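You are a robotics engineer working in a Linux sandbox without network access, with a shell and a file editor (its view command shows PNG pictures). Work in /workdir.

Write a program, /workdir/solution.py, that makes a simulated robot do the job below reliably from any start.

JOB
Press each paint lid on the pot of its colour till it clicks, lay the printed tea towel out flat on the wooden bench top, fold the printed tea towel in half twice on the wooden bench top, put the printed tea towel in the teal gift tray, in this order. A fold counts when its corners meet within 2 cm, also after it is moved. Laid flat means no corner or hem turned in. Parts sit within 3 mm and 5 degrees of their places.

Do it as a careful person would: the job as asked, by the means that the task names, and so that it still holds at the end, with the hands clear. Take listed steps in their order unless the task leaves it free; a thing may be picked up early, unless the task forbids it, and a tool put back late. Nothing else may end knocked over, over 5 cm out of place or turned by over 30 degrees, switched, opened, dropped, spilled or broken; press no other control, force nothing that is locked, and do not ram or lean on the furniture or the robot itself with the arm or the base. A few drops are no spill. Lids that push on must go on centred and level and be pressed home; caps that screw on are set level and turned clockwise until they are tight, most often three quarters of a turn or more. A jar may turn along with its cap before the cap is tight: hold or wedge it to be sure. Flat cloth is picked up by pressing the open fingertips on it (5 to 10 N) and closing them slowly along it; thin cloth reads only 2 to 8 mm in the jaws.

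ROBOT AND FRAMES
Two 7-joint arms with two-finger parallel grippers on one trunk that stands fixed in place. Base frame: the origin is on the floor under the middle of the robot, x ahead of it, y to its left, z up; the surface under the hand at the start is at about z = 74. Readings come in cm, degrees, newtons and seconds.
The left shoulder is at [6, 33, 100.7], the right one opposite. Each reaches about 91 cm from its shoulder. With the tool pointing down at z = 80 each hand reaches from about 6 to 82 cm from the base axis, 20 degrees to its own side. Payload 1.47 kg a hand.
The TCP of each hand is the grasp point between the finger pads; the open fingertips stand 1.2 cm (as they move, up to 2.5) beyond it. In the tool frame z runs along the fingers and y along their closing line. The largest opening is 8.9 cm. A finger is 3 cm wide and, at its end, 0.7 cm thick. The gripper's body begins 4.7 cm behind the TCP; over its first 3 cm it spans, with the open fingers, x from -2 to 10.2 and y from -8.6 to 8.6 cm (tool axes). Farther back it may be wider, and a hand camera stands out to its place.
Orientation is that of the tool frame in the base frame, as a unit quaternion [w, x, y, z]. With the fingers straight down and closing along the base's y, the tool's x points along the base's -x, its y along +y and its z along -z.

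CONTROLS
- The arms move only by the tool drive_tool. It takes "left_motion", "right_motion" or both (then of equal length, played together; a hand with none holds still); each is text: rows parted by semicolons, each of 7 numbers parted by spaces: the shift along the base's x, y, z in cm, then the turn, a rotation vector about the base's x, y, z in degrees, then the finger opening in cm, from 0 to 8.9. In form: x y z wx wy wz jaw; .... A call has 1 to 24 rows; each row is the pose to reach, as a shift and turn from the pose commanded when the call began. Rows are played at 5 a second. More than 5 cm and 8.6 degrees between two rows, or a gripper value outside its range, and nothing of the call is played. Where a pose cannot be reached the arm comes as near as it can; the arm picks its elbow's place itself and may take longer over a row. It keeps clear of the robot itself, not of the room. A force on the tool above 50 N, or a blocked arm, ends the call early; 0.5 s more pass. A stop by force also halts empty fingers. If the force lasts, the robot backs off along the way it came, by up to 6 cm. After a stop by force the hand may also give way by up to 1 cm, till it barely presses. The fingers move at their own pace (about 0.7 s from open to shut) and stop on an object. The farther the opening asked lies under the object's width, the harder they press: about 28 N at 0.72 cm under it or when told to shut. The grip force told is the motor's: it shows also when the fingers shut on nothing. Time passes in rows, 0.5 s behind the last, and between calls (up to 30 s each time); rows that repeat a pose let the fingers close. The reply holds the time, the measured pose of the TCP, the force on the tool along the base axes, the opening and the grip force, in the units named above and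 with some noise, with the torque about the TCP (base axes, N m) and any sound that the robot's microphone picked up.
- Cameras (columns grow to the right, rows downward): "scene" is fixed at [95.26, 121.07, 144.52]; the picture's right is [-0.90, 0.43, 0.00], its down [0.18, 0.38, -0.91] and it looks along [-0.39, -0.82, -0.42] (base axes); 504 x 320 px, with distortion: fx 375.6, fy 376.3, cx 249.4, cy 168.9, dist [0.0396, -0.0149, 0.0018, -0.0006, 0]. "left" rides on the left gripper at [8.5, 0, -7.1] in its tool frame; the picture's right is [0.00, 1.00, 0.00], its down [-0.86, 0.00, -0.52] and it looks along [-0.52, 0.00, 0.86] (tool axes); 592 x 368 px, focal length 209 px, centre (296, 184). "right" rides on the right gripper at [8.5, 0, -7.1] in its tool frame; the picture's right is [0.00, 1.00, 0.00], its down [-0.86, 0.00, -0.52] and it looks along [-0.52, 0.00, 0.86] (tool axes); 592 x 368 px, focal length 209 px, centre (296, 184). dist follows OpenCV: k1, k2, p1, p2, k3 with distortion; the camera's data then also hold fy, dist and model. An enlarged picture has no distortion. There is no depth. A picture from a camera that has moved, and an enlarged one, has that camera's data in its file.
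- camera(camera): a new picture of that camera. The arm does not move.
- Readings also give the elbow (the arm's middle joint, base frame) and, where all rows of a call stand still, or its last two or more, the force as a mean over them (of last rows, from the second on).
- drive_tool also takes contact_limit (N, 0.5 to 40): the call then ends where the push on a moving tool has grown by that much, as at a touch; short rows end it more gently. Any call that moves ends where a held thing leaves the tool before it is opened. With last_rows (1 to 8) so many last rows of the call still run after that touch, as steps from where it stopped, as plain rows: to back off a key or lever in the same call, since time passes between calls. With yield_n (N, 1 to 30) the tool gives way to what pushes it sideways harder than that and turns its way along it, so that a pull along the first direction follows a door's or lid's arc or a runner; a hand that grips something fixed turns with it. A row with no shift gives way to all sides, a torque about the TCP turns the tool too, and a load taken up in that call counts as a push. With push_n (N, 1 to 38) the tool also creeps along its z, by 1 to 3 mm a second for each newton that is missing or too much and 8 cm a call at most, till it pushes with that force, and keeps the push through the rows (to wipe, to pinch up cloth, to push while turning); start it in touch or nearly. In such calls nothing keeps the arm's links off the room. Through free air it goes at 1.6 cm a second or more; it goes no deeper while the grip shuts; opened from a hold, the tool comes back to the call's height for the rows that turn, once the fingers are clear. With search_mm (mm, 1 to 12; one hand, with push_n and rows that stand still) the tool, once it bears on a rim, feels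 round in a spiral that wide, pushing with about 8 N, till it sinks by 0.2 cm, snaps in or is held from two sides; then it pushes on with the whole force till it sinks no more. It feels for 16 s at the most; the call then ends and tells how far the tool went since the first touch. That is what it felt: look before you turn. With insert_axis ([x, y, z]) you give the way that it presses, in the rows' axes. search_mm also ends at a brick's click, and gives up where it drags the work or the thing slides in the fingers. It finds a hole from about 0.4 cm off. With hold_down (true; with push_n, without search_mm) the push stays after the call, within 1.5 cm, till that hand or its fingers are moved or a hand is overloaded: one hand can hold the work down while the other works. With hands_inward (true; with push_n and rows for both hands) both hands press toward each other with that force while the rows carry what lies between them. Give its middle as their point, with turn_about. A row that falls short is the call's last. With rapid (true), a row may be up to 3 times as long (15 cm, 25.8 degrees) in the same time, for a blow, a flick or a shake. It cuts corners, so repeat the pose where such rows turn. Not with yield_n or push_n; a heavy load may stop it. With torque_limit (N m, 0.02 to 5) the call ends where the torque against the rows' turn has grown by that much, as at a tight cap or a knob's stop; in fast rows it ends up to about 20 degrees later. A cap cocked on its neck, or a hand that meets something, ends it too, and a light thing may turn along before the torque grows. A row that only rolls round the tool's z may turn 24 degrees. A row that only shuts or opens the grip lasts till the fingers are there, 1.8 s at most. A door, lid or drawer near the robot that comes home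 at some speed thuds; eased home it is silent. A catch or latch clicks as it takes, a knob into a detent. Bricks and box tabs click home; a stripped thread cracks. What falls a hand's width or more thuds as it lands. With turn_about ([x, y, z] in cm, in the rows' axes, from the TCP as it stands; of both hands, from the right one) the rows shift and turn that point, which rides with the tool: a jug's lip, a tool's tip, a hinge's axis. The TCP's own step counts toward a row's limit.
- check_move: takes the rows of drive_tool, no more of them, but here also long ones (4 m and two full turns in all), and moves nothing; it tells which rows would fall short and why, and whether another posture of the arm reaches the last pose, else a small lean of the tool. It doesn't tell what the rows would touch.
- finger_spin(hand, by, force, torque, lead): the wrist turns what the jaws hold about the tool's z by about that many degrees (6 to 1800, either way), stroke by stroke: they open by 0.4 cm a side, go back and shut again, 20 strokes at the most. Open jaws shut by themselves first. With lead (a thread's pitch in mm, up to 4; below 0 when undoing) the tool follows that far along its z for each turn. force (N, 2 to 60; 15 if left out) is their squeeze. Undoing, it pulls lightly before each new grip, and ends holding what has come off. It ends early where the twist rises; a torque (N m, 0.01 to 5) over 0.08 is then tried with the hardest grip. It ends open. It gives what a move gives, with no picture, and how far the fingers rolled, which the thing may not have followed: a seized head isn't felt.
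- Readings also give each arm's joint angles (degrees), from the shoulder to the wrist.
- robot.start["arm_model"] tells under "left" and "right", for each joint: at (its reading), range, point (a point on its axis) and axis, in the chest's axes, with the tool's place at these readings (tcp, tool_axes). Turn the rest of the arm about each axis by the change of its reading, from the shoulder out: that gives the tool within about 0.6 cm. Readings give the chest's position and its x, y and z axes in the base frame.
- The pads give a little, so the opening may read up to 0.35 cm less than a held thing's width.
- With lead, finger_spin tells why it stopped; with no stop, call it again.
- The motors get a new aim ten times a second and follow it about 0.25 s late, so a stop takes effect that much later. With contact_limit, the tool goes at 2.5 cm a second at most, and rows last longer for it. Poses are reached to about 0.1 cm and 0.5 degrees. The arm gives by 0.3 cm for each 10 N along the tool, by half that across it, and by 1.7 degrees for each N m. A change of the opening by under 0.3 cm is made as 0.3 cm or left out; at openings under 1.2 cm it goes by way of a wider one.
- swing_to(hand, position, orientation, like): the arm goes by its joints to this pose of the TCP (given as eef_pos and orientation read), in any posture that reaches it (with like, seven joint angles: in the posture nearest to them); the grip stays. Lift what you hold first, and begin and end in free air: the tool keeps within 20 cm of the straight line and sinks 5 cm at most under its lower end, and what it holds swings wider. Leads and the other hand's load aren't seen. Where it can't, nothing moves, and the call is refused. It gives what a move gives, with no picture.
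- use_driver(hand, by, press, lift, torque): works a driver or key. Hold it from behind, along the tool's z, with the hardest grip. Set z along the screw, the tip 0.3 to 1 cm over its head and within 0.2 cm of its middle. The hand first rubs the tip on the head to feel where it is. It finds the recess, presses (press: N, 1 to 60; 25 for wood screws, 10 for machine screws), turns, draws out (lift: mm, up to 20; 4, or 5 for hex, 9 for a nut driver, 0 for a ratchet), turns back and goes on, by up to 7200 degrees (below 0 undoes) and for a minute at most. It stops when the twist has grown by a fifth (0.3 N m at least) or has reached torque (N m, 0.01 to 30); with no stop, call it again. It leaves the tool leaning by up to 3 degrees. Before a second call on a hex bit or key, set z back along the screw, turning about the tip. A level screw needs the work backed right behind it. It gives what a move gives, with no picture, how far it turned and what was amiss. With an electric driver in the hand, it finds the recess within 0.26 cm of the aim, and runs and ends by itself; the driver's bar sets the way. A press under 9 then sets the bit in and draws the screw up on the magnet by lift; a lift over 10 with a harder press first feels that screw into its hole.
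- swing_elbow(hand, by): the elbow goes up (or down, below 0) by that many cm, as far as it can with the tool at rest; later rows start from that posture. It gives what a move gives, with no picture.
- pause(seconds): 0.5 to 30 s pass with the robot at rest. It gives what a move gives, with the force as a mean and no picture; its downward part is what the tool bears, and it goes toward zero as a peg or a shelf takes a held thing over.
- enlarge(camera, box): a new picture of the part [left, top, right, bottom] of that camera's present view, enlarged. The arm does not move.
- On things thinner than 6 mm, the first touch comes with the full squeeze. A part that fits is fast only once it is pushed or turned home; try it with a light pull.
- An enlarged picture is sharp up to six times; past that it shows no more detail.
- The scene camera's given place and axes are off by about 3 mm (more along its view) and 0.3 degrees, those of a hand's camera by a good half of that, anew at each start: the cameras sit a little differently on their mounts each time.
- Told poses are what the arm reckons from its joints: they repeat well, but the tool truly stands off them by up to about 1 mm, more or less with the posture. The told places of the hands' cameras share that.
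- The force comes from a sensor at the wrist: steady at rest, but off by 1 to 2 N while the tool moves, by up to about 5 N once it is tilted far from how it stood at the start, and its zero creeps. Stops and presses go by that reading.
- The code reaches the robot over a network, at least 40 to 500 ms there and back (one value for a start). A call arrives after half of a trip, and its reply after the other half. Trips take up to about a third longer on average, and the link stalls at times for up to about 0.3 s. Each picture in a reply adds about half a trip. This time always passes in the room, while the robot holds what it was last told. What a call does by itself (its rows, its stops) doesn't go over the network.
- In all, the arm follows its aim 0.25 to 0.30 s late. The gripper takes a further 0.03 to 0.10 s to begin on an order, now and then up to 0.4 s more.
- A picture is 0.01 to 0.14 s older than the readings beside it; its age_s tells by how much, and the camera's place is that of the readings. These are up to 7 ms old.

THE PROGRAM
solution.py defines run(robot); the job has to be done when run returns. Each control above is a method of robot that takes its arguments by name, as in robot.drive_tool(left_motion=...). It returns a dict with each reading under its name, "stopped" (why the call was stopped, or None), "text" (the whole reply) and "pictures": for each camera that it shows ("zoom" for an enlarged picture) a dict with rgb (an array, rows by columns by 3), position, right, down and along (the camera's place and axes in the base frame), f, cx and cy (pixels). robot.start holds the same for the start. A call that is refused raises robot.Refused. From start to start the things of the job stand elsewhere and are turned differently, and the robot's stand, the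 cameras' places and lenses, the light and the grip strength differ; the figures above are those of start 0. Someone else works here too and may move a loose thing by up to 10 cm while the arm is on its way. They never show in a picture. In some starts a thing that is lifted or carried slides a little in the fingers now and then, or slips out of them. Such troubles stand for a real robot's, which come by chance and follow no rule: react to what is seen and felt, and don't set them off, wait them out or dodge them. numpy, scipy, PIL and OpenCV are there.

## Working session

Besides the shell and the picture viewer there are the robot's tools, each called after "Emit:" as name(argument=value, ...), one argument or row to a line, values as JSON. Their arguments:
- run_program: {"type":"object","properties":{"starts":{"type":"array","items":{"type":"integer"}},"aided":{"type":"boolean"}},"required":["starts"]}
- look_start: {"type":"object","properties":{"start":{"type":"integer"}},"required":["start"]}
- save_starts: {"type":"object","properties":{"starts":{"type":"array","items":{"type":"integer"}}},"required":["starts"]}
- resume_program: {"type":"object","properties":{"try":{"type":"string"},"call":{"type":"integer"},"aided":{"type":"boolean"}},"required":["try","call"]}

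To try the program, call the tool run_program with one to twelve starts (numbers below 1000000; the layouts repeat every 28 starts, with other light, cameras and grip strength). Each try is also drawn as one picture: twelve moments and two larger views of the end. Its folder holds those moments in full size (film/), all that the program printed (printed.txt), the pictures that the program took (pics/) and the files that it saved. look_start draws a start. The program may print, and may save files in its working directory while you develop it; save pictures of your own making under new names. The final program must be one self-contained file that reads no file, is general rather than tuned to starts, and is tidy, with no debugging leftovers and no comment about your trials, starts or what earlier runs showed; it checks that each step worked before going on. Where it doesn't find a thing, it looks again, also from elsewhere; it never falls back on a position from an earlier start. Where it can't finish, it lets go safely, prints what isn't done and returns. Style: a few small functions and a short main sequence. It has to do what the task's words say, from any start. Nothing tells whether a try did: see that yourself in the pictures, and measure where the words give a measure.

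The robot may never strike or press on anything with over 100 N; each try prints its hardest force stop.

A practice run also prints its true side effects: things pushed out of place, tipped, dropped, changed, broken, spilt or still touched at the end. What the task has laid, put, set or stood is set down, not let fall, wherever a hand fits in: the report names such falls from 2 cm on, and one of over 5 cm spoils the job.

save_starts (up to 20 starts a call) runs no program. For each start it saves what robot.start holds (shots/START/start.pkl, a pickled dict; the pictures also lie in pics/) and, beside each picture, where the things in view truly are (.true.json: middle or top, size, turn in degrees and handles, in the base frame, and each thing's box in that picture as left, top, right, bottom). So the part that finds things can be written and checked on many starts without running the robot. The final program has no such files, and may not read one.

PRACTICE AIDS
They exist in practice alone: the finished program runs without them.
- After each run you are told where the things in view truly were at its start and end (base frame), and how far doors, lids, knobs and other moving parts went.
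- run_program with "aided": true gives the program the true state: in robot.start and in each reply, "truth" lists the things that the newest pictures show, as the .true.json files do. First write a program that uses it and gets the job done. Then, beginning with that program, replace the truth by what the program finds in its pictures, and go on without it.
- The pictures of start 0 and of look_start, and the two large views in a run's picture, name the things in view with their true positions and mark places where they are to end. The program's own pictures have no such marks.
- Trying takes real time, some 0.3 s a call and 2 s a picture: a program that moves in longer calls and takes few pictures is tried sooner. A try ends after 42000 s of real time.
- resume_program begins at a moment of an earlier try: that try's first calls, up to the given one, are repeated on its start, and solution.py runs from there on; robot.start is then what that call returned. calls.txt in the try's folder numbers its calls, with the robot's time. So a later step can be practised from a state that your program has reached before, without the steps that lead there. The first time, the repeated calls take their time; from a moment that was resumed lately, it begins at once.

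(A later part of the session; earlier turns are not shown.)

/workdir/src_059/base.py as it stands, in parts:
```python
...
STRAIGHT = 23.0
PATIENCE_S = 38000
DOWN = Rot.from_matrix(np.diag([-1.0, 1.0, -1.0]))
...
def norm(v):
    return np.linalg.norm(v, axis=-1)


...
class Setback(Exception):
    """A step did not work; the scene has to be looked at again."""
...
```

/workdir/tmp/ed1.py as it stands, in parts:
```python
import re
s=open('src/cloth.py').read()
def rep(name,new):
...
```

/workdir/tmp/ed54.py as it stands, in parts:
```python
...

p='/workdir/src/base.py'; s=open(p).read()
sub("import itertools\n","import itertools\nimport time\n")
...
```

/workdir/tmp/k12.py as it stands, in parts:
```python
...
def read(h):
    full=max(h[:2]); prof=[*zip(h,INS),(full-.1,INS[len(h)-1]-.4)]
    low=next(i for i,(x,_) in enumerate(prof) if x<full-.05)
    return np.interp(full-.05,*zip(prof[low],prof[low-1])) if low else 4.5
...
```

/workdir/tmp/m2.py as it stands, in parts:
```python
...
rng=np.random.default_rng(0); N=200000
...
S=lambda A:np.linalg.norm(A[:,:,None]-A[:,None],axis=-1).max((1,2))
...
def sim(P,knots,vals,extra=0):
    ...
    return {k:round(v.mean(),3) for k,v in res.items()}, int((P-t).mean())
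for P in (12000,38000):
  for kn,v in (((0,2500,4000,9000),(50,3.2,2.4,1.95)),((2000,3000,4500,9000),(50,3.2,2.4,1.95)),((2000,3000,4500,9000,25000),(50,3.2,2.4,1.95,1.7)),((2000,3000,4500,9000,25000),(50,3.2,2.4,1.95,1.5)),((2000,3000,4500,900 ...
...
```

```bash
cd /workdir && grep -h -E "^[A-Za-z.]*(Error|Refused)" runs/05[3-8]_*/log.txt runs/061_*/log.txt | sort | uniq -c; cat src/clothsee.py src/geom.py
```

```text
      4 TimeoutError: cap
     44 TimeoutError: late


LONG, SHORT = 48.0, 35.0
STARS = np.array([(2.67 + 10.67 * i, 3.5 + 7 * j) for i in range(2) for j in range(2)])
HEARTS = np.array([(8, 7), (8, 14), (18.67, 7)])
TRAY_SIZE, TRAY_HEIGHT = vec(22.5, 30), 3.5
BENCH_AREA = (10, -70), (105, 75)
Corner = collections.namedtuple("Corner", "xy long short flaw")


def largest(mask, weight=None):
    """The connected part of the mask that holds the most weight."""
    parts, count = ndi.label(mask)
    totals = ndi.sum(mask if weight is None else weight, parts, range(1, count + 1))
    return parts == 1 + np.argmax(totals) if count and max(totals) > 0 else mask & False


def flooded(rgb, inside, outside):
    """The inside, grown up to the sharpest edges that part it from the outside."""
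    return cv2.watershed(np.uint8(rgb), np.int32(np.where(inside, 2, outside))) == 2


def shades(rgb):
    return np.moveaxis(np.log(cv2.GaussianBlur(np.float32(rgb), (0, 0), 0.8) + 5), -1, 0)


def wood_colour(pic):
    """Warmth (red over blue) and blue of the bench top, which is the warmest large thing in the picture."""
    r, g, b = shades(pic["rgb"])
    brown = (r > 4.3) & (abs(r - b - 0.45) < 0.22) & (abs(r - g - 0.63 * (r - b)) < 0.05)
    if not brown.any():
        raise Setback("the bench is not to be seen")
    wood = brown & (r - b > np.percentile((r - b)[brown], 80) - 0.12)
    return np.median((r - b)[wood]), np.median(b[wood])


class Scene(Plan):
    """Wood, tray and towel as one picture shows them on the level z; plain is the weight of cloth that shows no print."""

    def __init__(self, pic, z=TOP, area=BENCH_AREA, cell=0.2, plain=0.0):
        super().__init__(pic, z, *area, cell)
        r, g, b = shades(self.rgb)
        warmth, blue = wood_colour(pic)
        self.clear = self.seen & (np.maximum(r, b) > 4.3)
        self.wood = self.clear & (r - b > warmth - 0.15) & (r - g < 0.45)
        self.teal = self.seen & (g - r > 0.35) & (b - g < 0.3)
        stars = self.clear & (b - g > 0.2) & (b - r > 0.3) & (g - r < 1.3 * (b - g))
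        hearts = self.clear & (r - g > 0.4) & (r - g > 2.8 * (g - b))
        blue = np.median(b[self.wood]) if self.wood.mean() > 0.1 else blue
        paleness = np.where(self.clear & (r - b < warmth - 0.1) & (g - r < 0.2), (warmth - r + b).clip(max=0.4) + b - blue, 0)
        pale, marks = paleness > (0.58 if plain else 0.8), stars | hearts
        sure = ndi.binary_closing(pale | marks, iterations=2)
        cloth = ndi.binary_opening(sure | flooded(self.rgb, sure, paleness < 0.25) & (paleness > 0.45), iterations=2)
        self.printed = pale & ndi.maximum_filter(marks, int(5 / cell))
        self.cloth = ndi.binary_fill_holes(largest(cloth, self.printed + plain * pale))
        self.stars, self.hearts = self.middles(self.clear & (b - g > 0.12) & (b - r > 0.18)), self.middles(hearts)

    def middles(self, marks):
        _, _, stats, middles = cv2.connectedComponentsWithStats(np.uint8(marks & self.cloth))
        return self.low + self.cell * middles[1:, ::-1][stats[1:, -1] * self.cell ** 2 > 1.3]

    def area(self):
        return self.cloth.sum() * self.cell ** 2

    def points(self):
        if self.area() < 4:
            raise Setback("the towel is not to be seen")
        return self.xy[self.cloth]

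    def farthest(self, direction):
        return self.points()[np.argmax(self.points() @ direction)]

    def axis(self, near):
        """The way of the outline's sides that is nearest to this one."""
        return toward(nearest_turn(cv2.minAreaRect(np.float32(self.points()))[2], heading(near), 90))

    def at(self, mask, xy):
        return ndi.map_coordinates(mask, ((np.atleast_2d(xy) - self.low) / self.cell).T, order=0)

    def cover(self, xy, radius):
        return (self.cloth | self.printed)[norm(self.xy - xy) < radius].mean()

    def corner(self, u, v, near=None):
        """The corner of the outline between the sides that face u and v."""
        points = self.points()
        points = points[norm(points - (self.farthest(u + v) if near is None else near)) < 3.5]
        return u * np.percentile(points @ u, 98) + v * np.percentile(points @ v, 98)

    def ends(self, across, side=-1):
        """The left and right end of the side that runs this way and faces to its left (-1) or right (1)."""
        return np.array([self.corner(side * right_of(across), SIDE[h] * across) for h in HANDS])

    def frames(self):
        """For each star, taken as a corner star, the corner that the print implies and the ways of its long and short edge."""
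        for star, heart, turn in itertools.product(self.stars, self.hearts, (1, -1)):
            if 5.2 < norm(heart - star) < 7.4:
                angle = heading(heart - star) - turn * heading(HEARTS[0] - STARS[0])
                axes = np.array([toward(angle), toward(angle + 90 * turn)])
                pairs = [(due, min(seen - star, key=lambda mark: norm(mark - due)))
                         for marks, seen in ((STARS[1:], self.stars), (HEARTS, self.hearts)) for due in (marks - STARS[0]) @ axes]
                angle += np.mean([nearest_turn(heading(mark) - heading(due), 0) for due, mark in pairs if norm(mark - due) < 1.7])
                axes = np.array([toward(angle), toward(angle + 90 * turn)])
                yield star - STARS[0] @ axes, axes

    def flaw(self, xy, axes):
        """How much the outline differs from a square corner here; the tip weighs most."""
        spots = np.mgrid[-3:5:0.25, -3:5:0.25].reshape(2, -1).T
        depth, places = spots.min(1), xy + spots @ axes
        wrong = np.where(depth > 0, ~self.at(self.cloth, places), self.at(self.cloth | ~self.seen, places))
        return np.sum(wrong * (abs(depth) > 0.6) / (1 + norm(spots) / 2)) / 16

    def corners(self, limit=0.25):
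        """The towel's own corners that lie open on the bench."""
        found = []
        for c in sorted((Corner(xy, *axes, self.flaw(xy, axes)) for xy, axes in self.frames()), key=lambda c: c.flaw):
            if c.flaw < limit and all(norm(c.xy - f.xy) > 6 for f in found):
                found.append(c._replace(xy=self.corner(-c.long, -c.short, c.xy)))
        return found

    def tips(self):
        """The four ends of the outline's diagonals, in order round it."""
        return np.array([self.farthest(toward(heading(self.axis((1, 0))) + a)) for a in (45, 135, 225, 315)])

    def lies_flat(self):
        """Whether the whole print shows, with full sides and a margin beyond each corner star."""
        if len(self.stars) < 25 or self.area() < LONG * SHORT:
            return False
        sides = list(zip(self.tips(), np.roll(self.tips(), -1, 0), (LONG, SHORT, LONG, SHORT)))
        gaps = ndi.distance_transform_edt(~self.cloth) * self.cell
        return all(norm(a - b) > full - 2 and self.at(gaps, np.linspace(a, b)).max() < 1.6 and norm(self.stars - a).min() > 2.8 for a, b, full in sides)


def project(pic, points):
    d = np.asarray(points, float) - pic["position"]
    depth = np.maximum(d @ pic["along"], 1e-3)
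    return np.stack([pic["cx"] + pic["f"] * (d @ pic["right"]) / depth,
                     pic["cy"] + pic["f"] * (d @ pic["down"]) / depth], -1) - 0.5


def locate(pic, pixels, z):
    """Where the rays of these pixels meet the level plane at height z."""
    px = np.asarray(pixels, float) + 0.5
    ray = (pic["along"] + (px[..., :1] - pic["cx"]) / pic["f"] * pic["right"]
           + (px[..., 1:] - pic["cy"]) / pic["f"] * pic["down"])
    return pic["position"] + ray * (z - pic["position"][2]) / np.minimum(ray[..., 2:], -1e-3)


def sample(image, pixels):
    px = np.float32(pixels)
    return cv2.remap(image, px[..., 0], px[..., 1], cv2.INTER_LINEAR)


def lab(rgb):
    return cv2.cvtColor(np.float32(rgb) / 255, cv2.COLOR_RGB2Lab)


class Plan:
    """A picture redrawn as seen from above on the level z; rows run along x, columns along y."""

    def __init__(self, pic, z, low, high, cell):
        self.low, self.cell = np.asarray(low, float), cell
        x, y = np.meshgrid(*(np.arange(a, b, cell) for a, b in zip(low, high)), indexing="ij")
        self.xy = np.dstack([x, y])
        px = project(pic, np.dstack([x, y, np.full(x.shape, z)]))
        self.rgb = sample(np.float32(pic["rgb"]), px)
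        self.seen = sample(np.ones(pic["rgb"].shape[:2], np.float32), px) > 0.99

    def around(self, image, radius):
        """The image's values at this distance from each cell, in 16 directions."""
        shifts = [toward(a) * radius / self.cell for a in np.arange(16) * 22.5]
        return np.array([cv2.warpAffine(image, np.float32([[1, 0, -v], [0, 1, -u]]), image.shape[1::-1]) for u, v in shifts])

    def peaks(self, score, least, apart):
        """Cells where the score peaks, the best one last."""
        top = (score == ndi.maximum_filter(score, int(2 * apart / self.cell))) & (score > least)
        return sorted(zip(*np.nonzero(top)), key=lambda i: score[i])


def white_balance(pic):
    """Gains that give the bench top, which fills most of the picture, its usual colour."""
    plan = Plan(pic, TOP, (35, -50), (85, 25), 0.5)
    wood = plan.rgb[plan.seen & (plan.rgb[..., 0] > np.maximum(plan.rgb[..., 1], 70))] + 5
    gains = vec(1.26, 1, 0.84) / np.median(wood / wood[:, 1:2], 0) if len(wood) else np.ones(3)
    return gains / gains.min()


def maximise(score, guess, spread, rounds=12, count=300):
    """Cross-entropy search; score rates a whole array of candidates at once."""
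    random = np.random.default_rng(0)
    best, cover = np.asarray(guess, float), np.diag(np.square(spread, dtype=float))
    for _ in range(rounds):
        tries = np.vstack([best, random.multivariate_normal(best, cover, count)])
        elite = tries[np.argsort(-score(tries))[:count // 8]]
        cover = 0.3 * cover + 0.7 * np.cov(elite.T)
        best = elite[0]
    return best
```

```bash
cd /workdir && cat src/lids.py src/lidsee.py
```

```text
LID_HAND = "right"
PAINT_VIEWS = [pose((38, -46), 114, 340), pose((60, -46), 110, 180), pose((45, -68), 108, 250), pose((45, -25), 108, 250), pose((50, -55), 100, 100),
               pose((45, -5), 108, 250)]
CLOSE_UP = (176, 115, 416, 264)


class PaintSet:
    """Where the pots and the loose lids were last seen."""

    def __init__(self, bot):
        self.bot, self.pots, self.lids = bot, {}, {}
        self.views = itertools.cycle(PAINT_VIEWS)

    def survey(self, colours):
        for view in itertools.islice(self.views, len(PAINT_VIEWS)):
            self.bot.shift(LID_HAND, (0, 0, max(0, 88 - self.bot.pose(LID_HAND)[2])))
            self.bot.go(LID_HAND, reachable(LID_HAND, view))
            pic = self.bot.look(LID_HAND)
            open_pots = spot_pots(pic)
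            self.pots.update(open_pots)
            for colour, lid in spot_lids(pic).items():
                raised = locate(pic, project(pic, lid), POT_TOP)
                if all(norm(raised[:2] - pot) > 2.5 for pot in self.pots.values()):
                    self.lids[colour] = lid
                elif colour not in open_pots:
                    self.lids.setdefault(colour, raised)
            if all(c in self.pots and c in self.lids for c in colours):
                return True
        return False

    def yaw(self):
        """The hand's turn that closes the fingers along the rows of pots."""
        xy = np.array(list(self.pots.values()))
        gaps = [heading(a - b) for a, b in itertools.combinations(xy, 2) if norm(a - b) < 6.3]
        return np.median([nearest_turn(g, 180, 90) for g in gaps or [0]])


def upright(xy, z, yaw, hand=LID_HAND):
    return reachable(hand, pose(xy, z, yaw), 64.7)


def holds_lid(bot):
    return 3.7 < bot.width(LID_HAND) < 4.35


def finger_room(pic, lid):
    """The turn at which the fingers come down on the plainest ground."""
    plan = Plan(pic, lid[2] - LID_HEIGHT / 2, lid[:2] - 5, lid[:2] + 5, 0.2)
    offset, colour = plan.xy - lid[:2], lab(plan.rgb)
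    ground = np.median(colour[abs(norm(offset) - 3.3) < 0.4], 0)

    def clutter(yaw):
        under = (abs(offset @ toward(yaw)) < 1.8) & (abs(abs(offset @ toward(yaw + 90)) - 3.5) < 0.65)
        return max(np.percentile(norm(colour[under] - ground), 95), 9) + abs(yaw - 180) / 30
    return min(range(90, 271, 10), key=clutter)


def fetch_lid(bot, colour, near, yaw, strict=False):
    """Lifts the lid, unless it sits fast. Returns whether it did."""
    bot.go(LID_HAND, upright(near, near[2] + 7.5, yaw), jaw=5.4)
    pic = bot.look(LID_HAND, CLOSE_UP)
    lid, quality = fit_lid(pic, colour, vec(*near, 0, 0), (0.7, 0.7, 0.5, 13, 13))
    log("LIDFIT", colour, lid, quality, TRUTH.get(colour + " paint lid"))
    if quality < 0.42:
        raise Setback("the lid is not where it was")
    lid[:3] = locate(pic, project(pic, lid[:3]), max(lid[2], TOP + LID_HEIGHT / 2))
    yaw = finger_room(pic, lid) if norm(lid[3:]) < 9 else nearest_turn(heading(lid[3:]), 180, 180)
    bot.go(LID_HAND, upright(lid, lid[2] + 5, yaw))
    unloaded = bot.force(LID_HAND)[2]
    bot.go(LID_HAND, upright(lid, lid[2] - 0.9, yaw), step=0.45, contact_limit=3.5)
    depth = lid[2] - bot.pose(LID_HAND)[2]
    if depth > -0.1:
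        bot.shift(LID_HAND, (0, 0, np.clip(depth - 0.35, 0.05, 0.5)))
        bot.fingers([LID_HAND], 0)
    if not holds_lid(bot):
        bot.fingers([LID_HAND], 5.4)
        raise Setback("the fingers did not get the lid")
    bot.shift(LID_HAND, (0, 0, 0.6))
    loose = bot.force(LID_HAND)[2] > unloaded - 2.5
    if not loose:
        bot.shift(LID_HAND, (0, 0, -0.6))
        bot.fingers([LID_HAND], 5.4)
    bot.go(LID_HAND, upright(lid, max(POT_TOP, lid[2]) + 2.5, yaw), step=3)
    if loose and strict and 12 < norm(lid[3:]) < 30:
        raise Setback("the lid lay tilted")
    return loose


def seating_pose(bot, colour, paints, strict):
    """Sees lid and pot in one picture; returns the pose that has the lid on the pot's neck."""
    bot.go(LID_HAND, upright(paints.pots[colour], POT_TOP + 7, paints.yaw()))
    if not holds_lid(bot):
        raise Setback("the lid slipped out")
    pic, hand = bot.look(LID_HAND, CLOSE_UP), bot.pose(LID_HAND)
    rim, quality = fit_rim(pic, paints.pots.pop(colour))
    paint = colour_at(Plan(pic, rim[2], rim[:2] - 1.2, rim[:2] + 1.2, 0.1), (12, 12))
    log("RIMFIT", colour, rim, quality, paint)
    if quality < 0.45 or paint not in (colour, "black"):
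        raise Setback("the pot is not where it was")
    paints.pots[colour] = rim[:2]
    lid, quality = fit_lid(pic, colour, vec(*advance(hand, -0.3)[:3], 0, 0), (0.3, 0.3, 0.3, *[10 * strict] * 2))
    log("INHAND", colour, lid - hand[[0, 1, 2, 4, 5]], quality, TRUTH.get(colour + " paint lid"))
    if quality < 0.35 or norm(lid[3:]) > 9:
        raise Setback("the lid sits askew in the fingers")
    goal = hand[:3] + rim[:3] - lid[:3]
    return upright(goal, goal[2] - 0.1, hand[3])


def set_lid(bot, goal):
    """Leaves the lid on the pot if it sinks over the neck, which it cannot do upside down. Returns whether it did."""
    above = goal + vec(0, 0, 1.0, 0, 0, 0)
    bot.go(LID_HAND, goal + vec(0, 0, 2.5, 0, 0, 0), goal + vec(0, 0, 1.3, 0, 0, 0), above, step=2.5)
    bot.settle(LID_HAND, above)
    bot.go(LID_HAND, goal, step=0.1, contact_limit=3)
    log("SET", bot.pose(LID_HAND) - goal)
    if bot.pose(LID_HAND)[2] > goal[2] + 0.35:
        bot.fingers([LID_HAND], 0, 0, push_n=6, search_mm=2.5)
    seated = bot.pose(LID_HAND)[2] < goal[2] + 0.6 or not holds_lid(bot)
    log("SEATED", seated, bot.pose(LID_HAND) - goal)
    if seated:
        bot.fingers([LID_HAND], 4.7)
    bot.shift(LID_HAND, (0, 0, 2.5), step=1.3)
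    return seated


def lies_low(bot, pot):
    """Sets the shut fingertips on the lid, so that they meet its wall if it lies upside down. Returns whether it lies low enough."""
    yaw = bot.pose(LID_HAND)[3]
    bot.fingers([LID_HAND], 0)
    bot.go(LID_HAND, *(upright(pot + 0.6 * toward(yaw), z, yaw) for z in (bot.pose(LID_HAND)[2], POT_TOP + 2.2)))
    for _ in range(2):
        bot.shift(LID_HAND, (0, 0, POT_TOP + 0.2 - bot.pose(LID_HAND)[2]), step=0.25, contact_limit=4)
        if bot.pose(LID_HAND)[2] < POT_TOP + 0.85:
            return True
        bot.shift(LID_HAND, (0, 0, 0.8))
    return False


def press_lid(bot, count):
    """Presses harder step by step, and without side force, till one more lid than that has clicked. Returns whether it did."""
    zero = bot.force(LID_HAND)
    while bot.lids_clicked <= count and bot.force(LID_HAND)[2] < 40 and bot.pose(LID_HAND)[2] > POT_TOP:
        bot.shift(LID_HAND, (*(bot.force(LID_HAND) - zero)[:2] / 40, -0.3))
    bot.shift(LID_HAND, (0, 0, 4), step=2)
    return bot.lids_clicked > count


def lay_aside(bot, bench, hand, lean=0):
    """Sets the held lid down on bare bench, where it lies level. Returns where."""
    spot = vec(bench.edge + 20, bench.lane + 3, TOP + LID_HEIGHT)
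    above, down = (upright(spot, z, 180, hand) + vec(0, 0, 0, 0, 0, lean) for z in (POT_TOP + 5, TOP))
    bot.go(hand, above)
    bot.go(hand, down, step=0.45, contact_limit=5)
    bot.fingers([hand], 4.5, 5.4)
    bot.shift(hand, (0, 0, 8))
    return spot


def fish_for_lid(bot, bench, paints, yaw):
    """A lid that fell among the pots stands wedged between four of them; it is pulled out and set down aslant, so that it topples."""
    for a, b in itertools.combinations(paints.pots.values(), 2):
        if 6.6 < norm(a - b) < 8.6:
            bot.shift(LID_HAND, (0, 0, max(0, POT_TOP + 5 - bot.pose(LID_HAND)[2])))
            bot.go(LID_HAND, upright((a + b) / 2, POT_TOP + 5, yaw), jaw=6)
            bot.go(LID_HAND, upright((a + b) / 2, POT_TOP + 0.7, yaw), step=0.45, contact_limit=3.5)
            bot.fingers([LID_HAND], 0)
            bot.shift(LID_HAND, (0, 0, 5), step=2)
            log("FISHED", bot.width(LID_HAND))
            if bot.width(LID_HAND) > 0.6:
                lay_aside(bot, bench, LID_HAND, 25)
                return


def turn_lid_over(bot, bench):
    """The left hand takes the lid face to face, and so sets it down the other way up. Returns where."""
    giver, taker = pose((48, 0), TOP + 20, 270, (0, 90)), pose((48, -1), TOP + 20, 180, (0, -90))
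    bot.shift("right", (0, 0, 8))
    try:
        carry(bot, {"right": giver, "left": advance(taker, -10)}, jaw={"left": 5.4})
        for depth in (0, 1):
            carry(bot, {"left": advance(taker, depth)}, jaw=5.4, step=2)
            bot.fingers(["left"], 0)
            if bot.width("left") > 3.5:
                break
        bot.fingers(["right"], 5.4)
        bot.go("right", advance(giver, -12), pose((45, -50), TOP + 24))
        return lay_aside(bot, bench, "left")
    finally:
        visit(bot, bench.post)
        for h in HANDS:
            bot.relax(h)


def shut_pot(bot, bench, paints, colour, yaw, strict):
    """Unless strict, a lid that looks tilted is tried all the same: so does one that lies upside down."""
    if not (colour in paints.pots and colour in paints.lids or paints.survey([colour])):
        raise Setback("lid or pot not found")
    if not fetch_lid(bot, colour, paints.lids[colour], yaw, strict):
        return norm(paints.lids[colour][:2] - paints.pots[colour]) < 1.5
    count = bot.lids_clicked
    if set_lid(bot, seating_pose(bot, colour, paints, strict)):
        paints.lids[colour] = vec(*paints.pots[colour], POT_TOP)
        if bot.lids_clicked > count or lies_low(bot, paints.pots[colour]):
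            return press_lid(bot, count)
        bot.shift(LID_HAND, (0, 0, 4), step=2)
        fetch_lid(bot, colour, paints.lids[colour] + (0, 0, 0.6), paints.yaw())
    paints.lids[colour] = turn_lid_over(bot, bench)


def shut_pots(bot, bench):
    """Returns the colours whose pots are still open."""
    paints, unshut = PaintSet(bot), set(COLOURS)
    paints.survey(COLOURS)
    for colour in sorted(COLOURS, key=lambda c: paints.pots.get(c, [99])[0]):
        for turn, yaw in enumerate((180, 180, 260, 100, 220, 140) * 2):
            try:
                if shut_pot(bot, bench, paints, colour, yaw, turn % 3 < 2):
                    unshut.remove(colour)
                    break
            except Setback as trouble:
                log("SETBACK", colour, trouble)
                paints.lids.pop(colour, None)
                if holds_lid(bot):
                    paints.lids[colour] = lay_aside(bot, bench, LID_HAND)
                elif turn % 4 == 3:
                    fish_for_lid(bot, bench, paints, yaw)
    for colour in set(COLOURS) - unshut:
        if bot.lids_clicked < len(COLOURS) - len(unshut) and lies_low(bot, paints.pots[colour]):
            press_lid(bot, bot.lids_clicked)
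    return unshut


LID_RADIUS, LID_HEIGHT = 1.97, 1.2
RIM_INNER, RIM_OUTER, POT_TOP = 1.45, 1.71, TOP + 4.2
HUES = {"red": -1, "orange": 22, "yellow": 45, "green": 130, "blue": 224}
COLOURS = (*HUES, "black")
GLARE = vec(1, 0.99, 1.15)
PAINT_AREA = (15, -100), (90, 15)


def hue_and_saturation(rgb):
    hsv = cv2.cvtColor(np.float32(rgb).reshape(-1, 1, 3) / 255, cv2.COLOR_RGB2HSV).reshape(np.shape(rgb))
    return hsv[..., 0], hsv[..., 1]


def colour_at(plan, i):
    """Names a round patch by its least glaring part; what glare is left is made white, so that it shifts no hue."""
    rgb = plan.rgb[norm(plan.xy - plan.xy[i]) < 1.1]
    hue, saturation = hue_and_saturation(rgb[rgb.min(1) <= np.percentile(rgb.min(1), 35)].mean(0) / GLARE)
    name = min(HUES, key=lambda n: abs(nearest_turn(hue - HUES[n], 0)))
    return name if saturation > (0.16 if name == "green" else 0.27) else "black"


def spot_pots(pic):
    """Open pots by colour: white rings, darker inside and outside."""
    plan = Plan(pic, POT_TOP, *PAINT_AREA, 0.15)
    white = np.log(cv2.GaussianBlur(plan.rgb.min(2), (0, 0), 0.7) + 20)
    inside, rim, outside = (plan.around(white, r) for r in (1.1, 1.6, 2.3))
    score = np.sort(np.sqrt(np.clip(rim - inside, 0, 0.5) * np.clip(rim - outside, 0, 0.5)), 0)[:10].mean(0)
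    return {colour_at(plan, i): plan.xy[i] for i in plan.peaks(score, 0.23, 2)}


def spot_lids(pic):
    """Lids by colour: plain discs that stand out from wood."""
    plan = Plan(pic, TOP + LID_HEIGHT, *PAINT_AREA, 0.25)
    rgb = cv2.GaussianBlur(plan.rgb, (0, 0), 0.8)
    colour = lab(rgb) * np.float32([0.6, 1, 1])
    inside = plan.around(colour, 1.45)
    contrast = np.sort(norm(inside - plan.around(colour, 3.0)), 0)[1:5].mean(0)
    hue, saturation = hue_and_saturation(rgb)
    on_wood = plan.around(np.float32((hue < 50) & (saturation > 0.15)), 3.5).mean(0) > 0.35
    score = contrast / (norm(inside - colour).mean(0) + 4) * on_wood * ndi.binary_erosion(plan.seen, iterations=8)
    return {colour_at(plan, i): vec(*plan.xy[i], TOP + LID_HEIGHT) for i in plan.peaks(score, 1.8, 2)}


def round_edge(pic, image, discs, radius, near, far, step):
    """Outward steps of the image along each disc's outline, which lies at height near on the camera's side and far on the other.

    A disc is x, y, z and the lean of its axis as in a pose."""
    axes = Rot.from_rotvec(np.c_[discs[:, 4], -discs[:, 3], 0 * discs[:, 3]], degrees=True).as_matrix()
    out = np.einsum("nij,jk->nki", axes[..., :2], toward(np.arange(0, 360, 7.5)))
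    facing = np.einsum("nki,ni->nk", out, pic["position"] - discs[:, :3]) > radius
    middle = discs[:, None, :3] + np.where(facing, near, far)[..., None] * axes[:, None, :, 2]
    px = project(pic, middle + radius * out)
    way = px - project(pic, middle)
    way *= step / norm(way)[..., None]
    return sample(image, px + way) - sample(image, px - way)


def fit_disc(pic, image, rate, guess, spread):
    """Coarse to fine, from several tilts; returns the disc and how well its outline shows."""
    spread, scale = vec(*spread), pic["f"] / norm(guess[:3] - pic["position"])
    pitch = vec(0, 0, 0, *unit(pic["along"][:2])) * spread
    fits = []
    for disc in np.unique([guess - 1.5 * pitch, guess, guess + 1.5 * pitch], axis=0):
        for blur, shift, lean in ((0.2, 1, 0.2), (0.07, 0.35, 0.6), (0.035, 0.15, 0.3)):
            soft, step = cv2.GaussianBlur(image, (0, 0), blur * scale), 1.2 * blur * scale
            disc = maximise(lambda d: rate(soft, d, step) - 0.002 * norm((d - guess) / (spread + 1e-6)) ** 2, disc, spread * [shift, shift, shift, lean, lean], 9, 160)
        fits.append((disc, rate(soft, disc[None], step)[0]))
    return max(fits, key=lambda fit: fit[1])


def fit_lid(pic, colour, guess, spread):
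    def rate(image, discs, step):
        outline, face = (round_edge(pic, image, discs, LID_RADIUS, near, 0.56, step) for near in (-0.6, 0.56))
        return (np.arcsinh(-outline[..., 0] / 0.08) + 0.1 * np.arcsinh(abs(face[..., 1]) / 0.03)).mean(1) / 3
    image = np.dstack([tint(pic["rgb"], colour), np.log(np.float32(pic["rgb"]).mean(2) + 10)])
    return fit_disc(pic, image, rate, guess, spread)


def tint(rgb, colour):
    """How strongly each pixel shows this colour, whatever the shading."""
    rgb = np.float32(rgb) + 10
    if colour == "black":
        return -0.7 * np.log(rgb[..., 0]) - abs(rgb[..., 0] - rgb[..., 2]) / 150
    return rgb @ np.float32(np.cos(np.radians(HUES[colour] - vec(0, 120, 240)))) / rgb.mean(-1)


def fit_rim(pic, xy):
    def rate(image, discs, step):
        inner, outer = (np.tanh(round_edge(pic, image, discs, r, 0, 0, step) / 50).mean(1) for r in (RIM_INNER, RIM_OUTER))
        return 0.25 * inner - 0.75 * outer
    return fit_disc(pic, np.float32(pic["rgb"].min(2)), rate, vec(*xy, POT_TOP, 0, 0), (0.6, 0.6, 0.2, 0, 0))
```

```bash
cd /workdir && sed -e 's/^for P in (12000,38000):/for P in ():/' tmp/m2.py > tmp/m3.py && cat >> tmp/m3.py <<'E'
kn=(0,2500,4000,9000)
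for name,g in (('axis sd .25',lambda A:np.linalg.norm(np.ptp(A,axis=1)+rng.normal(0,.25,(N,2)),axis=1)),('axis exact',lambda A:np.linalg.norm(np.ptp(A,axis=1),axis=1)),('pair sd .3',lambda A:S(A)+rng.normal(0,.3,N)),('now',G)):
    gb,gt=g(B),g(T)
    print(name,np.corrcoef(gt,st)[0,1].round(2),[ (v,sim(36000,kn,(50,3.2,2.4,v),.1)[0]['strict']) for v in (1.8,1.95,2.1,2.25)])
E
python tmp/m3.py; python tmp/k12.py | cut -c1-150
```

```text
87 77 0.367816091954023 [[ 0.34  0.01 -0.07 -0.28]
 [-0.37  0.23  0.45 -0.31]] [[0.47 0.62 0.86 0.82]
 [0.48 0.54 0.57 0.74]]
bench ok 0.42675 both 0.127375
axis sd .25 0.94 [(1.8, np.float64(0.635)), (1.95, np.float64(0.693)), (2.1, np.float64(0.703)), (2.25, np.float64(0.645))]
axis exact 0.97 [(1.8, np.float64(0.668)), (1.95, np.float64(0.77)), (2.1, np.float64(0.808)), (2.25, np.float64(0.716))]
pair sd .3 0.95 [(1.8, np.float64(0.686)), (1.95, np.float64(0.657)), (2.1, np.float64(0.591)), (2.25, np.float64(0.488))]
now 0.84 [(1.8, np.float64(0.529)), (1.95, np.float64(0.528)), (2.1, np.float64(0.485)), (2.25, np.float64(0.416))]
0.53 061_723 Bh [ 0.   0.2 -0.1 -0.2] rng 0.4 [41 43 43 41 39 39] [0.4 1.9]
0.53 061_718 Bs [-0.6  0.4 -0.5 -1.2] rng 1.6 [38 39 41 42 38 35] [1.  1.5]
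0.60 061_723 Bs [-1.3  0.   0.1 -0.7] rng 1.4 [43 45 44 44 43 40] [0.4 1.9]
0.73 061_727 Bh [ 0.5 -0.2  0.3 -0. ] rng 0.7 [41 44 41 41 41 38] [0.6 1.9]
0.76 061_710 Bs [-0.6  0.1 -0.1 -0.1] rng 0.7 [37 39 39 36 37 32] [0.2 1.1]
0.80 056_662 Bh [-0.  -0.4 -0.2 -0.6] rng 0.6 [40 43 43 41 39 37] [1.1 1.1]
0.87 061_700 Bh [ 0.2 -0.1 -0.7 -1.6] rng 1.8 [40 43 42 40 39 36] [0.3 1. ]
0.88 061_700 Bh [-0.4 -0.6 -0.3 -0.8] rng 0.5 [42 41 41 41 40 30] [0.4 1.6]
0.90 061_720 Bh [ 0.2 -0.9 -0.3 -0.3] rng 1.1 [42 46 45 44 42 38] [1.3 1. ]
0.92 056_662 Bs [-0.6 -0.1  0.3 -0.3] rng 0.9 [40 43 44 42 40 30] [1.1 1.1]
0.93 056_669 Bs [-0.9 -0.8  0.1 -0.7] rng 1.0 [40 42 43 41 38 32] [0.3 0.9]
0.93 056_662 Th [-1.  -1.  -0.3 -0.5] rng 0.7 [36 37 36 32 34 22] [1.4 1.4]
0.94 058_692 Th [-0.1 -0.7 -0.8 -0.2] rng 0.7 [34 37 37 35 34 21] [0.6 2.1]
0.94 061_705 Th [-0.9  0.4 -0.6 -1. ] rng 1.4 [38 39 38 37 36 22] [0.5 2. ]
0.97 061_701 Bh [-0.7 -0.8  0.3 -0.7] rng 1.0 [42 42 41 42 38 24] [1.2 1.2]
1.00 056_653 Bs [ 0.2 -0.5  0.1 -0.5] rng 0.8 [40 43 39 42 38 35] [0.2 1.3]
1.00 058_695 Th [-0.6  0.3 -0.2 -0.2] rng 0.9 [38 43 42 42 38 35] [0.5 1.5]
1.00 061_705 Bh [-0.4  0.2 -0.8 -1. ] rng 1.2 [40 40 40 39 35] [0.1 1.7]
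1.08 061_700 Bs [-1.5 -1.2 -0.  -0. ] rng 1.5 [41 41 42 40 35] [0.3 1. ]
1.10 056_659 Bs [-1.1  0.  -1.4 -0.3] rng 1.4 [42 47 49 45 41] [0.5 1.3]
1.10 056_669 Th [-0.3 -1.  -0.8  0.3] rng 1.3 [35 39 36 37 33] [1.5 1.8]
1.16 056_645 Bs [-2.3 -0.5 -1.2 -0.6] rng 1.8 [39 39 39 37 32] [0.5 0.5]
1.20 056_669 Bh [-0.2 -0.1 -0.9 -0.4] rng 0.8 [43 43 43 40 36] [0.3 0.9]
1.20 058_681 Ts [-1.  -0.4 -0.1 -0.9] rng 0.9 [37 38 40 34 32] [1.2 1. ]
1.24 061_710 Bs [-1.2 -0.3  0.1 -0.4] rng 1.3 [36 35 36 33 28] [0.1 1.7]
1.24 056_645 Bh [-0.1 -0.7 -0.3 -1. ] rng 0.9 [46 46 44 43 38] [0.9 1.9]
1.27 061_727 Bs [-0.6 -0.2  0.1 -1.2] rng 1.3 [40 43 41 41 32] [0.6 1.9]
1.29 061_700 Bs [-1.2 -0.8  0.  -0.9] rng 1.2 [43 44 41 41 34] [0.4 1.6]
1.29 061_707 Bs [-1.2 -1.5 -0.2 -1.3] rng 1.3 [39 41 43 39 28] [1. 2.]
1.30 056_659 Bs [-2.3 -0.8 -0.4 -0.9] rng 1.9 [46 48 46 44 40] [1.7 1.7]
1.30 061_705 Ts [-2.7 -1.2 -0.  -1. ] rng 2.6 [38 35 35 34 30] [0.5 2. ]
1.30 056_645 Bs [-1.2 -1.  -0.5 -1.2] rng 0.7 [45 43 43 42 34] [0.9 1.9]
1.30 056_651 Bs [-1.5 -0.8 -0.2 -1.2] rng 1.3 [38 39 38 35 31] [0.1 2.4]
1.31 056_650 Bs [-1.6 -1.   0.1 -1.3] rng 1.7 [38 40 41 37 28] [1. 1.]
1.32 061_707 Bh [-0.3 -2.2 -0.1 -0.6] rng 2.1 [40 41 38 37 32] [1. 2.]
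1.33 056_648 Bs [-0.7  0.2 -1.1 -0.9] rng 1.3 [47 48 46 45 33] [0.9 1. ]
1.33 056_648 Ts [-1.2 -0.4 -1.9 -0.1] rng 1.9 [36 36 37 32 26] [1.2 1.3]
1.33 056_659 Bh [-1.9 -1.5 -1.  -0.4] rng 1.5 [45 47 45 44 32] [1.7 1.7]
1.33 056_663 Bh [-0.2  0.2 -2.6  0.4] rng 3.0 [42 47 44 43 37] [0.5 1.4]
1.35 056_663 Bs [-0.7  0.2 -0.9 -1.4] rng 1.6 [45 48 47 44 36] [0.5 1.3]
1.36 061_727 Bs [-1.7 -1.2 -0.1 -0.9] rng 1.6 [38 37 36 34 25] [0.1 1.5]
1.36 061_701 Bs [-0.9 -0.3 -0.3 -0.9] rng 0.6 [41 45 45 41 30] [1.2 1.2]
1.40 056_646 Bh [ 0.1 -0.7 -0.1 -0.3] rng 0.8 [41 44 43 39] [0.8 1.2]
1.40 056_651 Ts [-0.9 -0.2 -0.4 -2.8] rng 2.6 [43 45 42 40] [0.7 1.9]
1.40 056_655 Bs [-0.7 -0.2 -1.9 -1.6] rng 1.7 [34 36 38 31] [1.1 1.7]
1.40 058_681 Th [-1.3 -1.3 -0.8  0.1] rng 1.4 [39 38 37 34] [1.2 1. ]
1.40 058_697 Th [-0.8 -0.9 -0.9  0. ] rng 1.0 [27 31 28 26] [0.5 2.3]
1.40 061_705 Bh [-0.3  0.2 -1.  -1.5] rng 1.7 [41 41 41 36 24] [0.2 1.9]
1.40 061_711 Bs [-2.1 -1.3 -1.4 -0.8] rng 1.3 [42 44 42 39 32] [0.4 2.2]
1.40 061_718 Bh [-0.7 -1.4  0.2 -1.8] rng 2.0 [40 39 36 35] [1.  1.5]
1.48 056_651 Bh [-0.2 -1.2  0.3 -1.2] rng 1.5 [40 42 41 36] [0.1 2.4]
1.48 056_663 Bs [-0.8  0.1 -0.4 -1.8] rng 1.9 [44 46 45 40] [0.5 1. ]
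1.50 056_653 Bh [-1.6 -0.5 -0.2 -0.7] rng 1.4 [43 40 41 37] [0.2 1.3]
1.50 058_695 Ts [-1.5 -1.4 -0.8 -0.1] rng 1.3 [41 41 39 35] [0.5 1.5]
1.53 061_710 Bh [-1.9 -0.9  0.2 -0.7] rng 2.1 [39 36 36 33] [0.2 1.1]
1.53 056_657 Bs [-1.4 -2.4 -0.1 -0.6] rng 2.2 [53 50 50 47] [0.7 1.2]
1.56 056_659 Bh [-1.2 -1.4 -0.4 -0.2] rng 1.2 [44 43 42 37] [0.1 0.4]
1.56 056_669 Bh [ 0.1 -0.6 -0.2 -1.5] rng 1.5 [40 42 40 35] [0.8 1.1]
1.56 058_672 Th [-1.6 -1.8 -0.9  0.2] rng 2.1 [38 39 37 32] [0.5 1.2]
1.56 058_690 Th [ 1.1 -1.3 -1.4 -0.2] rng 2.5 [34 37 35 30] [0.5 1.6]
1.60 056_669 Bs [-0.4 -0.2 -0.3 -1.2] rng 1.0 [41 40 39 33] [0.8 1.1]
1.60 061_711 Th [-0.8 -1.3 -0.  -0.8] rng 1.3 [38 41 39 33] [1.8 2.2]
1.60 061_705 Bs [-2.  -1.1 -0.1 -1.1] rng 2.0 [40 41 37 35] [0.1 1.7]
1.60 056_645 Th [-1.  -1.1 -0.4 -0.5] rng 0.7 [46 46 43 39] [1.4 1.9]
1.60 056_657 Ts [-1.1 -0.8 -1.3 -1.5] rng 0.7 [46 45 43 39] [1.2 2.3]
1.60 056_659 Bs [-1.5 -0.7 -0.1 -0.7] rng 1.4 [46 44 42 40] [0.1 0.4]
1.62 061_701 Ts [-1.2 -0.7 -0.3 -1.5] rng 1.2 [37 38 37] [1.1 1.5]
1.64 061_720 Bs [-0.1 -0.2 -0.3 -1.6] rng 1.5 [44 45 42 37] [1.3 1. ]
1.67 061_720 Bs [-0.2 -1.5 -0.3 -0.5] rng 1.3 [52 57 53 50] [0.3 0.8]
1.67 056_659 Bh [-0.5 -0.7 -1.7 -1.1] rng 1.2 [45 50 46 43] [0.5 1.3]
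1.67 056_669 Th [-1.1 -0.9 -1.1  0.3] rng 1.4 [40 38 36 33] [0.8 0.5]
1.70 056_648 Th [-0.1 -1.8 -0.3 -1.1] rng 1.7 [41 38 37 33] [1.2 1.3]
1.70 056_659 Ts [ 0.4 -0.2  0.2 -1.9] rng 2.3 [37 36 33 29] [0.5 0.9]
1.70 056_663 Bs [-0.6 -0.1 -1.6 -2.5] rng 2.5 [46 42 43 35] [0.5 1.4]
1.72 056_663 Bh [-0.1 -1.  -2.5 -0. ] rng 2.5 [42 45 41 36] [0.5 1.3]
1.72 061_711 Ts [-1.4 -0.5 -0.  -1.5] rng 1.5 [40 37 36 31] [1.8 2.2]
1.73 061_727 Bh [ 0.5 -0.2  0.3 -1.9] rng 2.4 [39 41 37 31] [0.1 1.5]
1.80 056_648 Bh [-0.1 -2.  -0.3 -0.7] rng 1.9 [49 47 44] [0.9 1. ]
1.80 056_653 Th [-2.2 -0.6 -0.5 -0.5] rng 1.8 [39 36 34] [0.8 1.7]
1.80 056_655 Bh [-0.8 -1.2 -1.7  0.3] rng 2.0 [34 38 33 30] [1.1 1.7]
1.80 058_681 Ts [-2.2 -1.5  0.  -1.1] rng 2.3 [36 31 31 21] [1.3 1.5]
1.80 058_697 Ts [-3.9 -2.4  0.3 -1.2] rng 4.2 [35 30 30] [0.5 2.3]
1.80 061_701 Th [-2.2 -0.8  0.2 -0.9] rng 2.4 [38 37 33 32] [1.1 1.5]
1.91 056_653 Ts [ 0.2 -1.1 -0.3 -2.1] rng 2.3 [35 36 29] [0.8 1.7]
1.91 056_657 Bh [-0.1 -0.   0.  -2.3] rng 2.4 [51 52 45] [0.7 1.2]
1.93 061_705 Bs [-2.3 -1.4  0.  -1.4] rng 2.3 [42 39 36] [0.2 1.9]
1.93 056_663 Th [-0.2 -1.2 -3.2 -0.5] rng 3.0 [45 44 38] [0.8 1.4]
1.93 058_690 Ts [-4.  -2.6 -0.1 -0.2] rng 3.8 [38 35 32] [0.5 1.6]
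2.00 056_645 Ts [-0.3 -0.2 -0.7 -2.5] rng 2.3 [47 45 39] [1.4 1.9]
2.00 056_650 Th [-0.8 -0.  -0.7 -2.8] rng 2.8 [39 35 33] [1.6 1.8]
2.07 056_659 Ts [ 0.2 -0.5 -1.1 -2.3] rng 2.5 [40 37 31] [2.4 1.4]
2.09 056_669 Ts [-1.5 -0.7 -0.2 -2.1] rng 1.9 [39 37 26] [0.8 0.5]
2.20 056_648 Bh [-0.7 -1.3 -0.1 -1.5] rng 1.4 [50 45] [0.7 1.2]
2.20 056_650 Ts [-0.8 -0.4 -0.5 -1.9] rng 1.5 [35 30] [1.6 1.8]
2.20 058_672 Ts [-2.8 -2.2 -0.8 -0.4] rng 2.3 [41 36] [0.5 1.2]
2.20 061_700 Ts [-2.4 -0.5  0.1 -1.2] rng 2.5 [39 34 33] [0.5 1.6]
2.20 061_714 Bs [-1.2 -1.3 -0.1 -2.1] rng 2.0 [38 33 32] [0.4 1. ]
2.58 056_650 Bh [ 0.2 -0.  -0.1 -3.1] rng 3.3 [46 40] [1. 1.]
2.58 056_657 Th [-0.5 -0.1 -0.6 -2.9] rng 2.8 [45 39] [1.2 2.3]
2.58 056_662 Ts [-0.1 -0.6 -0.9 -2. ] rng 1.9 [40 34] [1.4 1.4]
2.58 061_710 Ts [-2.4 -1.8  0.2 -0.7] rng 2.6 [34 28] [0.7 2.6]
2.58 061_711 Bs [-1.4 -0.9  0.2 -2. ] rng 2.2 [44 38] [0.4 1.1]
2.58 061_727 Bs [-1.1 -0.2  0.1 -3.1] rng 3.2 [39 33] [0.5 1.3]
2.86 056_646 Bs [-1.4 -0.4 -0.2 -2.1] rng 1.8 [47 40] [0.8 1.2]
2.86 056_648 Bs [-0.1  0.  -1.5 -2.1] rng 2.1 [47 40] [0.7 1.2]
2.86 056_663 Ts [-0.9 -0.2 -2.2 -2. ] rng 2.0 [49 42] [0.8 1.4]
2.86 056_669 Ts [-0.2 -0.2 -0.2 -2.6] rng 2.4 [39 32] [1.5 1.8]
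2.86 061_707 Ts [-2.8 -2.5  0.1 -1.5] rng 2.8 [40 33] [1.  2.1]
2.86 061_710 Bs [-2.8 -2.3  0.3 -1.9] rng 3.1 [36 29] [0.1 1.4]
2.86 061_718 Bs [-0.6 -0.1 -0.7 -2.5] rng 2.4 [39 32] [1.6 1.2]
3.06 061_727 Ts [-2.5 -2.2 -0.1 -1.9] rng 2.4 [36 28] [1.  2.2]
3.06 061_720 Bh [-0.5 -2.4 -1.5 -0.5] rng 1.9 [56 48] [0.3 0.8]
3.06 061_710 Bh [-1.2 -1.1 -0.3 -3.2] rng 3.0 [38 30] [0.1 1.7]
3.06 061_720 Ts [-3.6 -2.1 -0.2 -1.4] rng 3.3 [38 30] [0.9 1. ]
3.22 061_723 Ts [-5.  -2.  -0.3 -0.3] rng 4.8 [42 33] [0.5 1.8]
3.35 058_692 Ts [-3.1 -0.7  0.4 -1. ] rng 3.5 [41 31] [0.6 2.1]
3.35 056_645 Bh [-1.1 -0.2 -4.7 -1.5] rng 4.5 [46 36] [0.5 0.5]
3.35 056_659 Th [-2.  -2.2 -2.2 -0.1] rng 2.1 [40 30] [2.4 1.4]
3.35 056_669 Bs [-2.8 -2.6 -0.  -0.7] rng 2.8 [40 30] [1.1 1.7]
3.45 058_681 Th [-1.3 -0.  -1.9 -2. ] rng 2.0 [39 28] [1.3 1.5]
3.45 061_720 Bs [-0.6 -0.4 -1.6 -2.3] rng 1.9 [46 35] [0.4 0.7]
3.73 056_659 Th [-3.  -3.1 -1.9  0.1] rng 3.1 [40 25] [0.5 0.9]
3.73 056_663 Ts [-0.2 -0.5 -2.  -3.3] rng 3.1 [50 35] [0.9 2.1]
4.50 056_651 Th [-0.2 -1.  -0.5 -1.2] rng 1.0 [41 47 44 45 37] [0.7 1.9]
4.50 056_663 Bh [-0.5 -0.2 -2.1  0.1] rng 2.2 [41 46 44 41] [0.5 1. ]
4.50 061_711 Bh [-0.6 -0.1 -2.  -0.8] rng 1.9 [41 47 45 46 41] [0.4 2.2]
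4.50 061_723 Bs [-1.5 -0.3 -0.  -0.6] rng 1.5 [40 47 41] [0.5 1.7]
[[ 1.    0.64  0.69 -0.13]
 [ 0.64  1.    0.93  0.21]
 [ 0.69  0.93  1.   -0.16]
 [-0.13  0.21 -0.16  1.  ]] [ 1.51  1.68  1.68 -0.  ] [1.01 0.16] 0.5674086166487443 0.5334597876215126 0.2778056562711337
```

```bash
cd /workdir && python - <<'E'
p='src/clothsee.py'; s=open(p).read()
s=s.replace('''near)) < 3.5]
        return''','''near)) < 3.5]
        if not len(points):
            raise Setback("the corner is not where it was")
        return''')
open(p,'w').write(s)
p='src/cloth.py'; s=open(p).read()
assert s.count('except Setback as trouble:')==2
s=s.replace('except Setback as trouble:','except (Setback, bot.robot.Refused) as trouble:')
open(p,'w').write(s)
p='src/base.py'; s=open(p).read()
s=s.replace('PATIENCE_S = 38000','PATIENCE_S = 36000'); open(p,'w').write(s)
E
cat tools/mk.sh; cat tmp/t7.py; sh tools/mk.sh dry; for k in 0 5 18 19 23; do (timeout 200 python tmp/t7.py $k | grep -E "WARN|DONE|Error|Setback|File|SETBACK" | cut -c1-200 | sed "s/^/$k: /" > tmp/dry_$k.txt) & done; wait; cat tmp/dry_{0,5,18,19,23}.txt
```

```text
#!/bin/sh
cd /workdir/src && cat base.py geom.py dev.py lidsee.py lids.py clothsee.py devcloth.py cloth.py $1.py > ../solution.py
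# offline rehearsal with IK check of every row
import sys; sys.path.insert(0,'tools')
from fake import *
import ik as K
g={}; exec(open('solution.py').read(),g)
class F2(Fake):
    q={'left':None,'right':None}
    def drive_tool(s,**kw):
        st0=s.st
        for h in ('left','right'):
            if h+'_motion' in kw:
                rs=kw[h+'_motion'].split(';'); m=0
                for i in range(1,len(rs)+1):
                    t=s.t; b=g['Bot'].__new__(g['Bot']); b.state=Fake.drive_tool(s,**{h+'_motion':';'.join(rs[:i])}); s.st=st0; s.t=t
                    m=max(m,g['stretch'](h,b.pose(h)))
                if m>64.35: print('STRETCHWARN',h,round(m,2),b.pose(h).round(1))
        st=Fake.drive_tool(s,**kw); b=g['Bot'].__new__(g['Bot']); b.state=st
        for h in ('left','right'):
            if h+'_motion' in kw and kw[h+'_motion'].count(';')>1:
                p=b.pose(h); q,e=K.ik(h,p)
                rel=p[3]-g['heading'](p[:3]-g['SHOULDER'][h])
                if e>0.3 or not 10<rel<350: print('IKWARN',h,p.round(1),round(e,1),round(rel))
        return st
g['run'](F2(int(sys.argv[1])))
0: DONE
5: DONE
18: DONE
19: DONE
23: DONE
```

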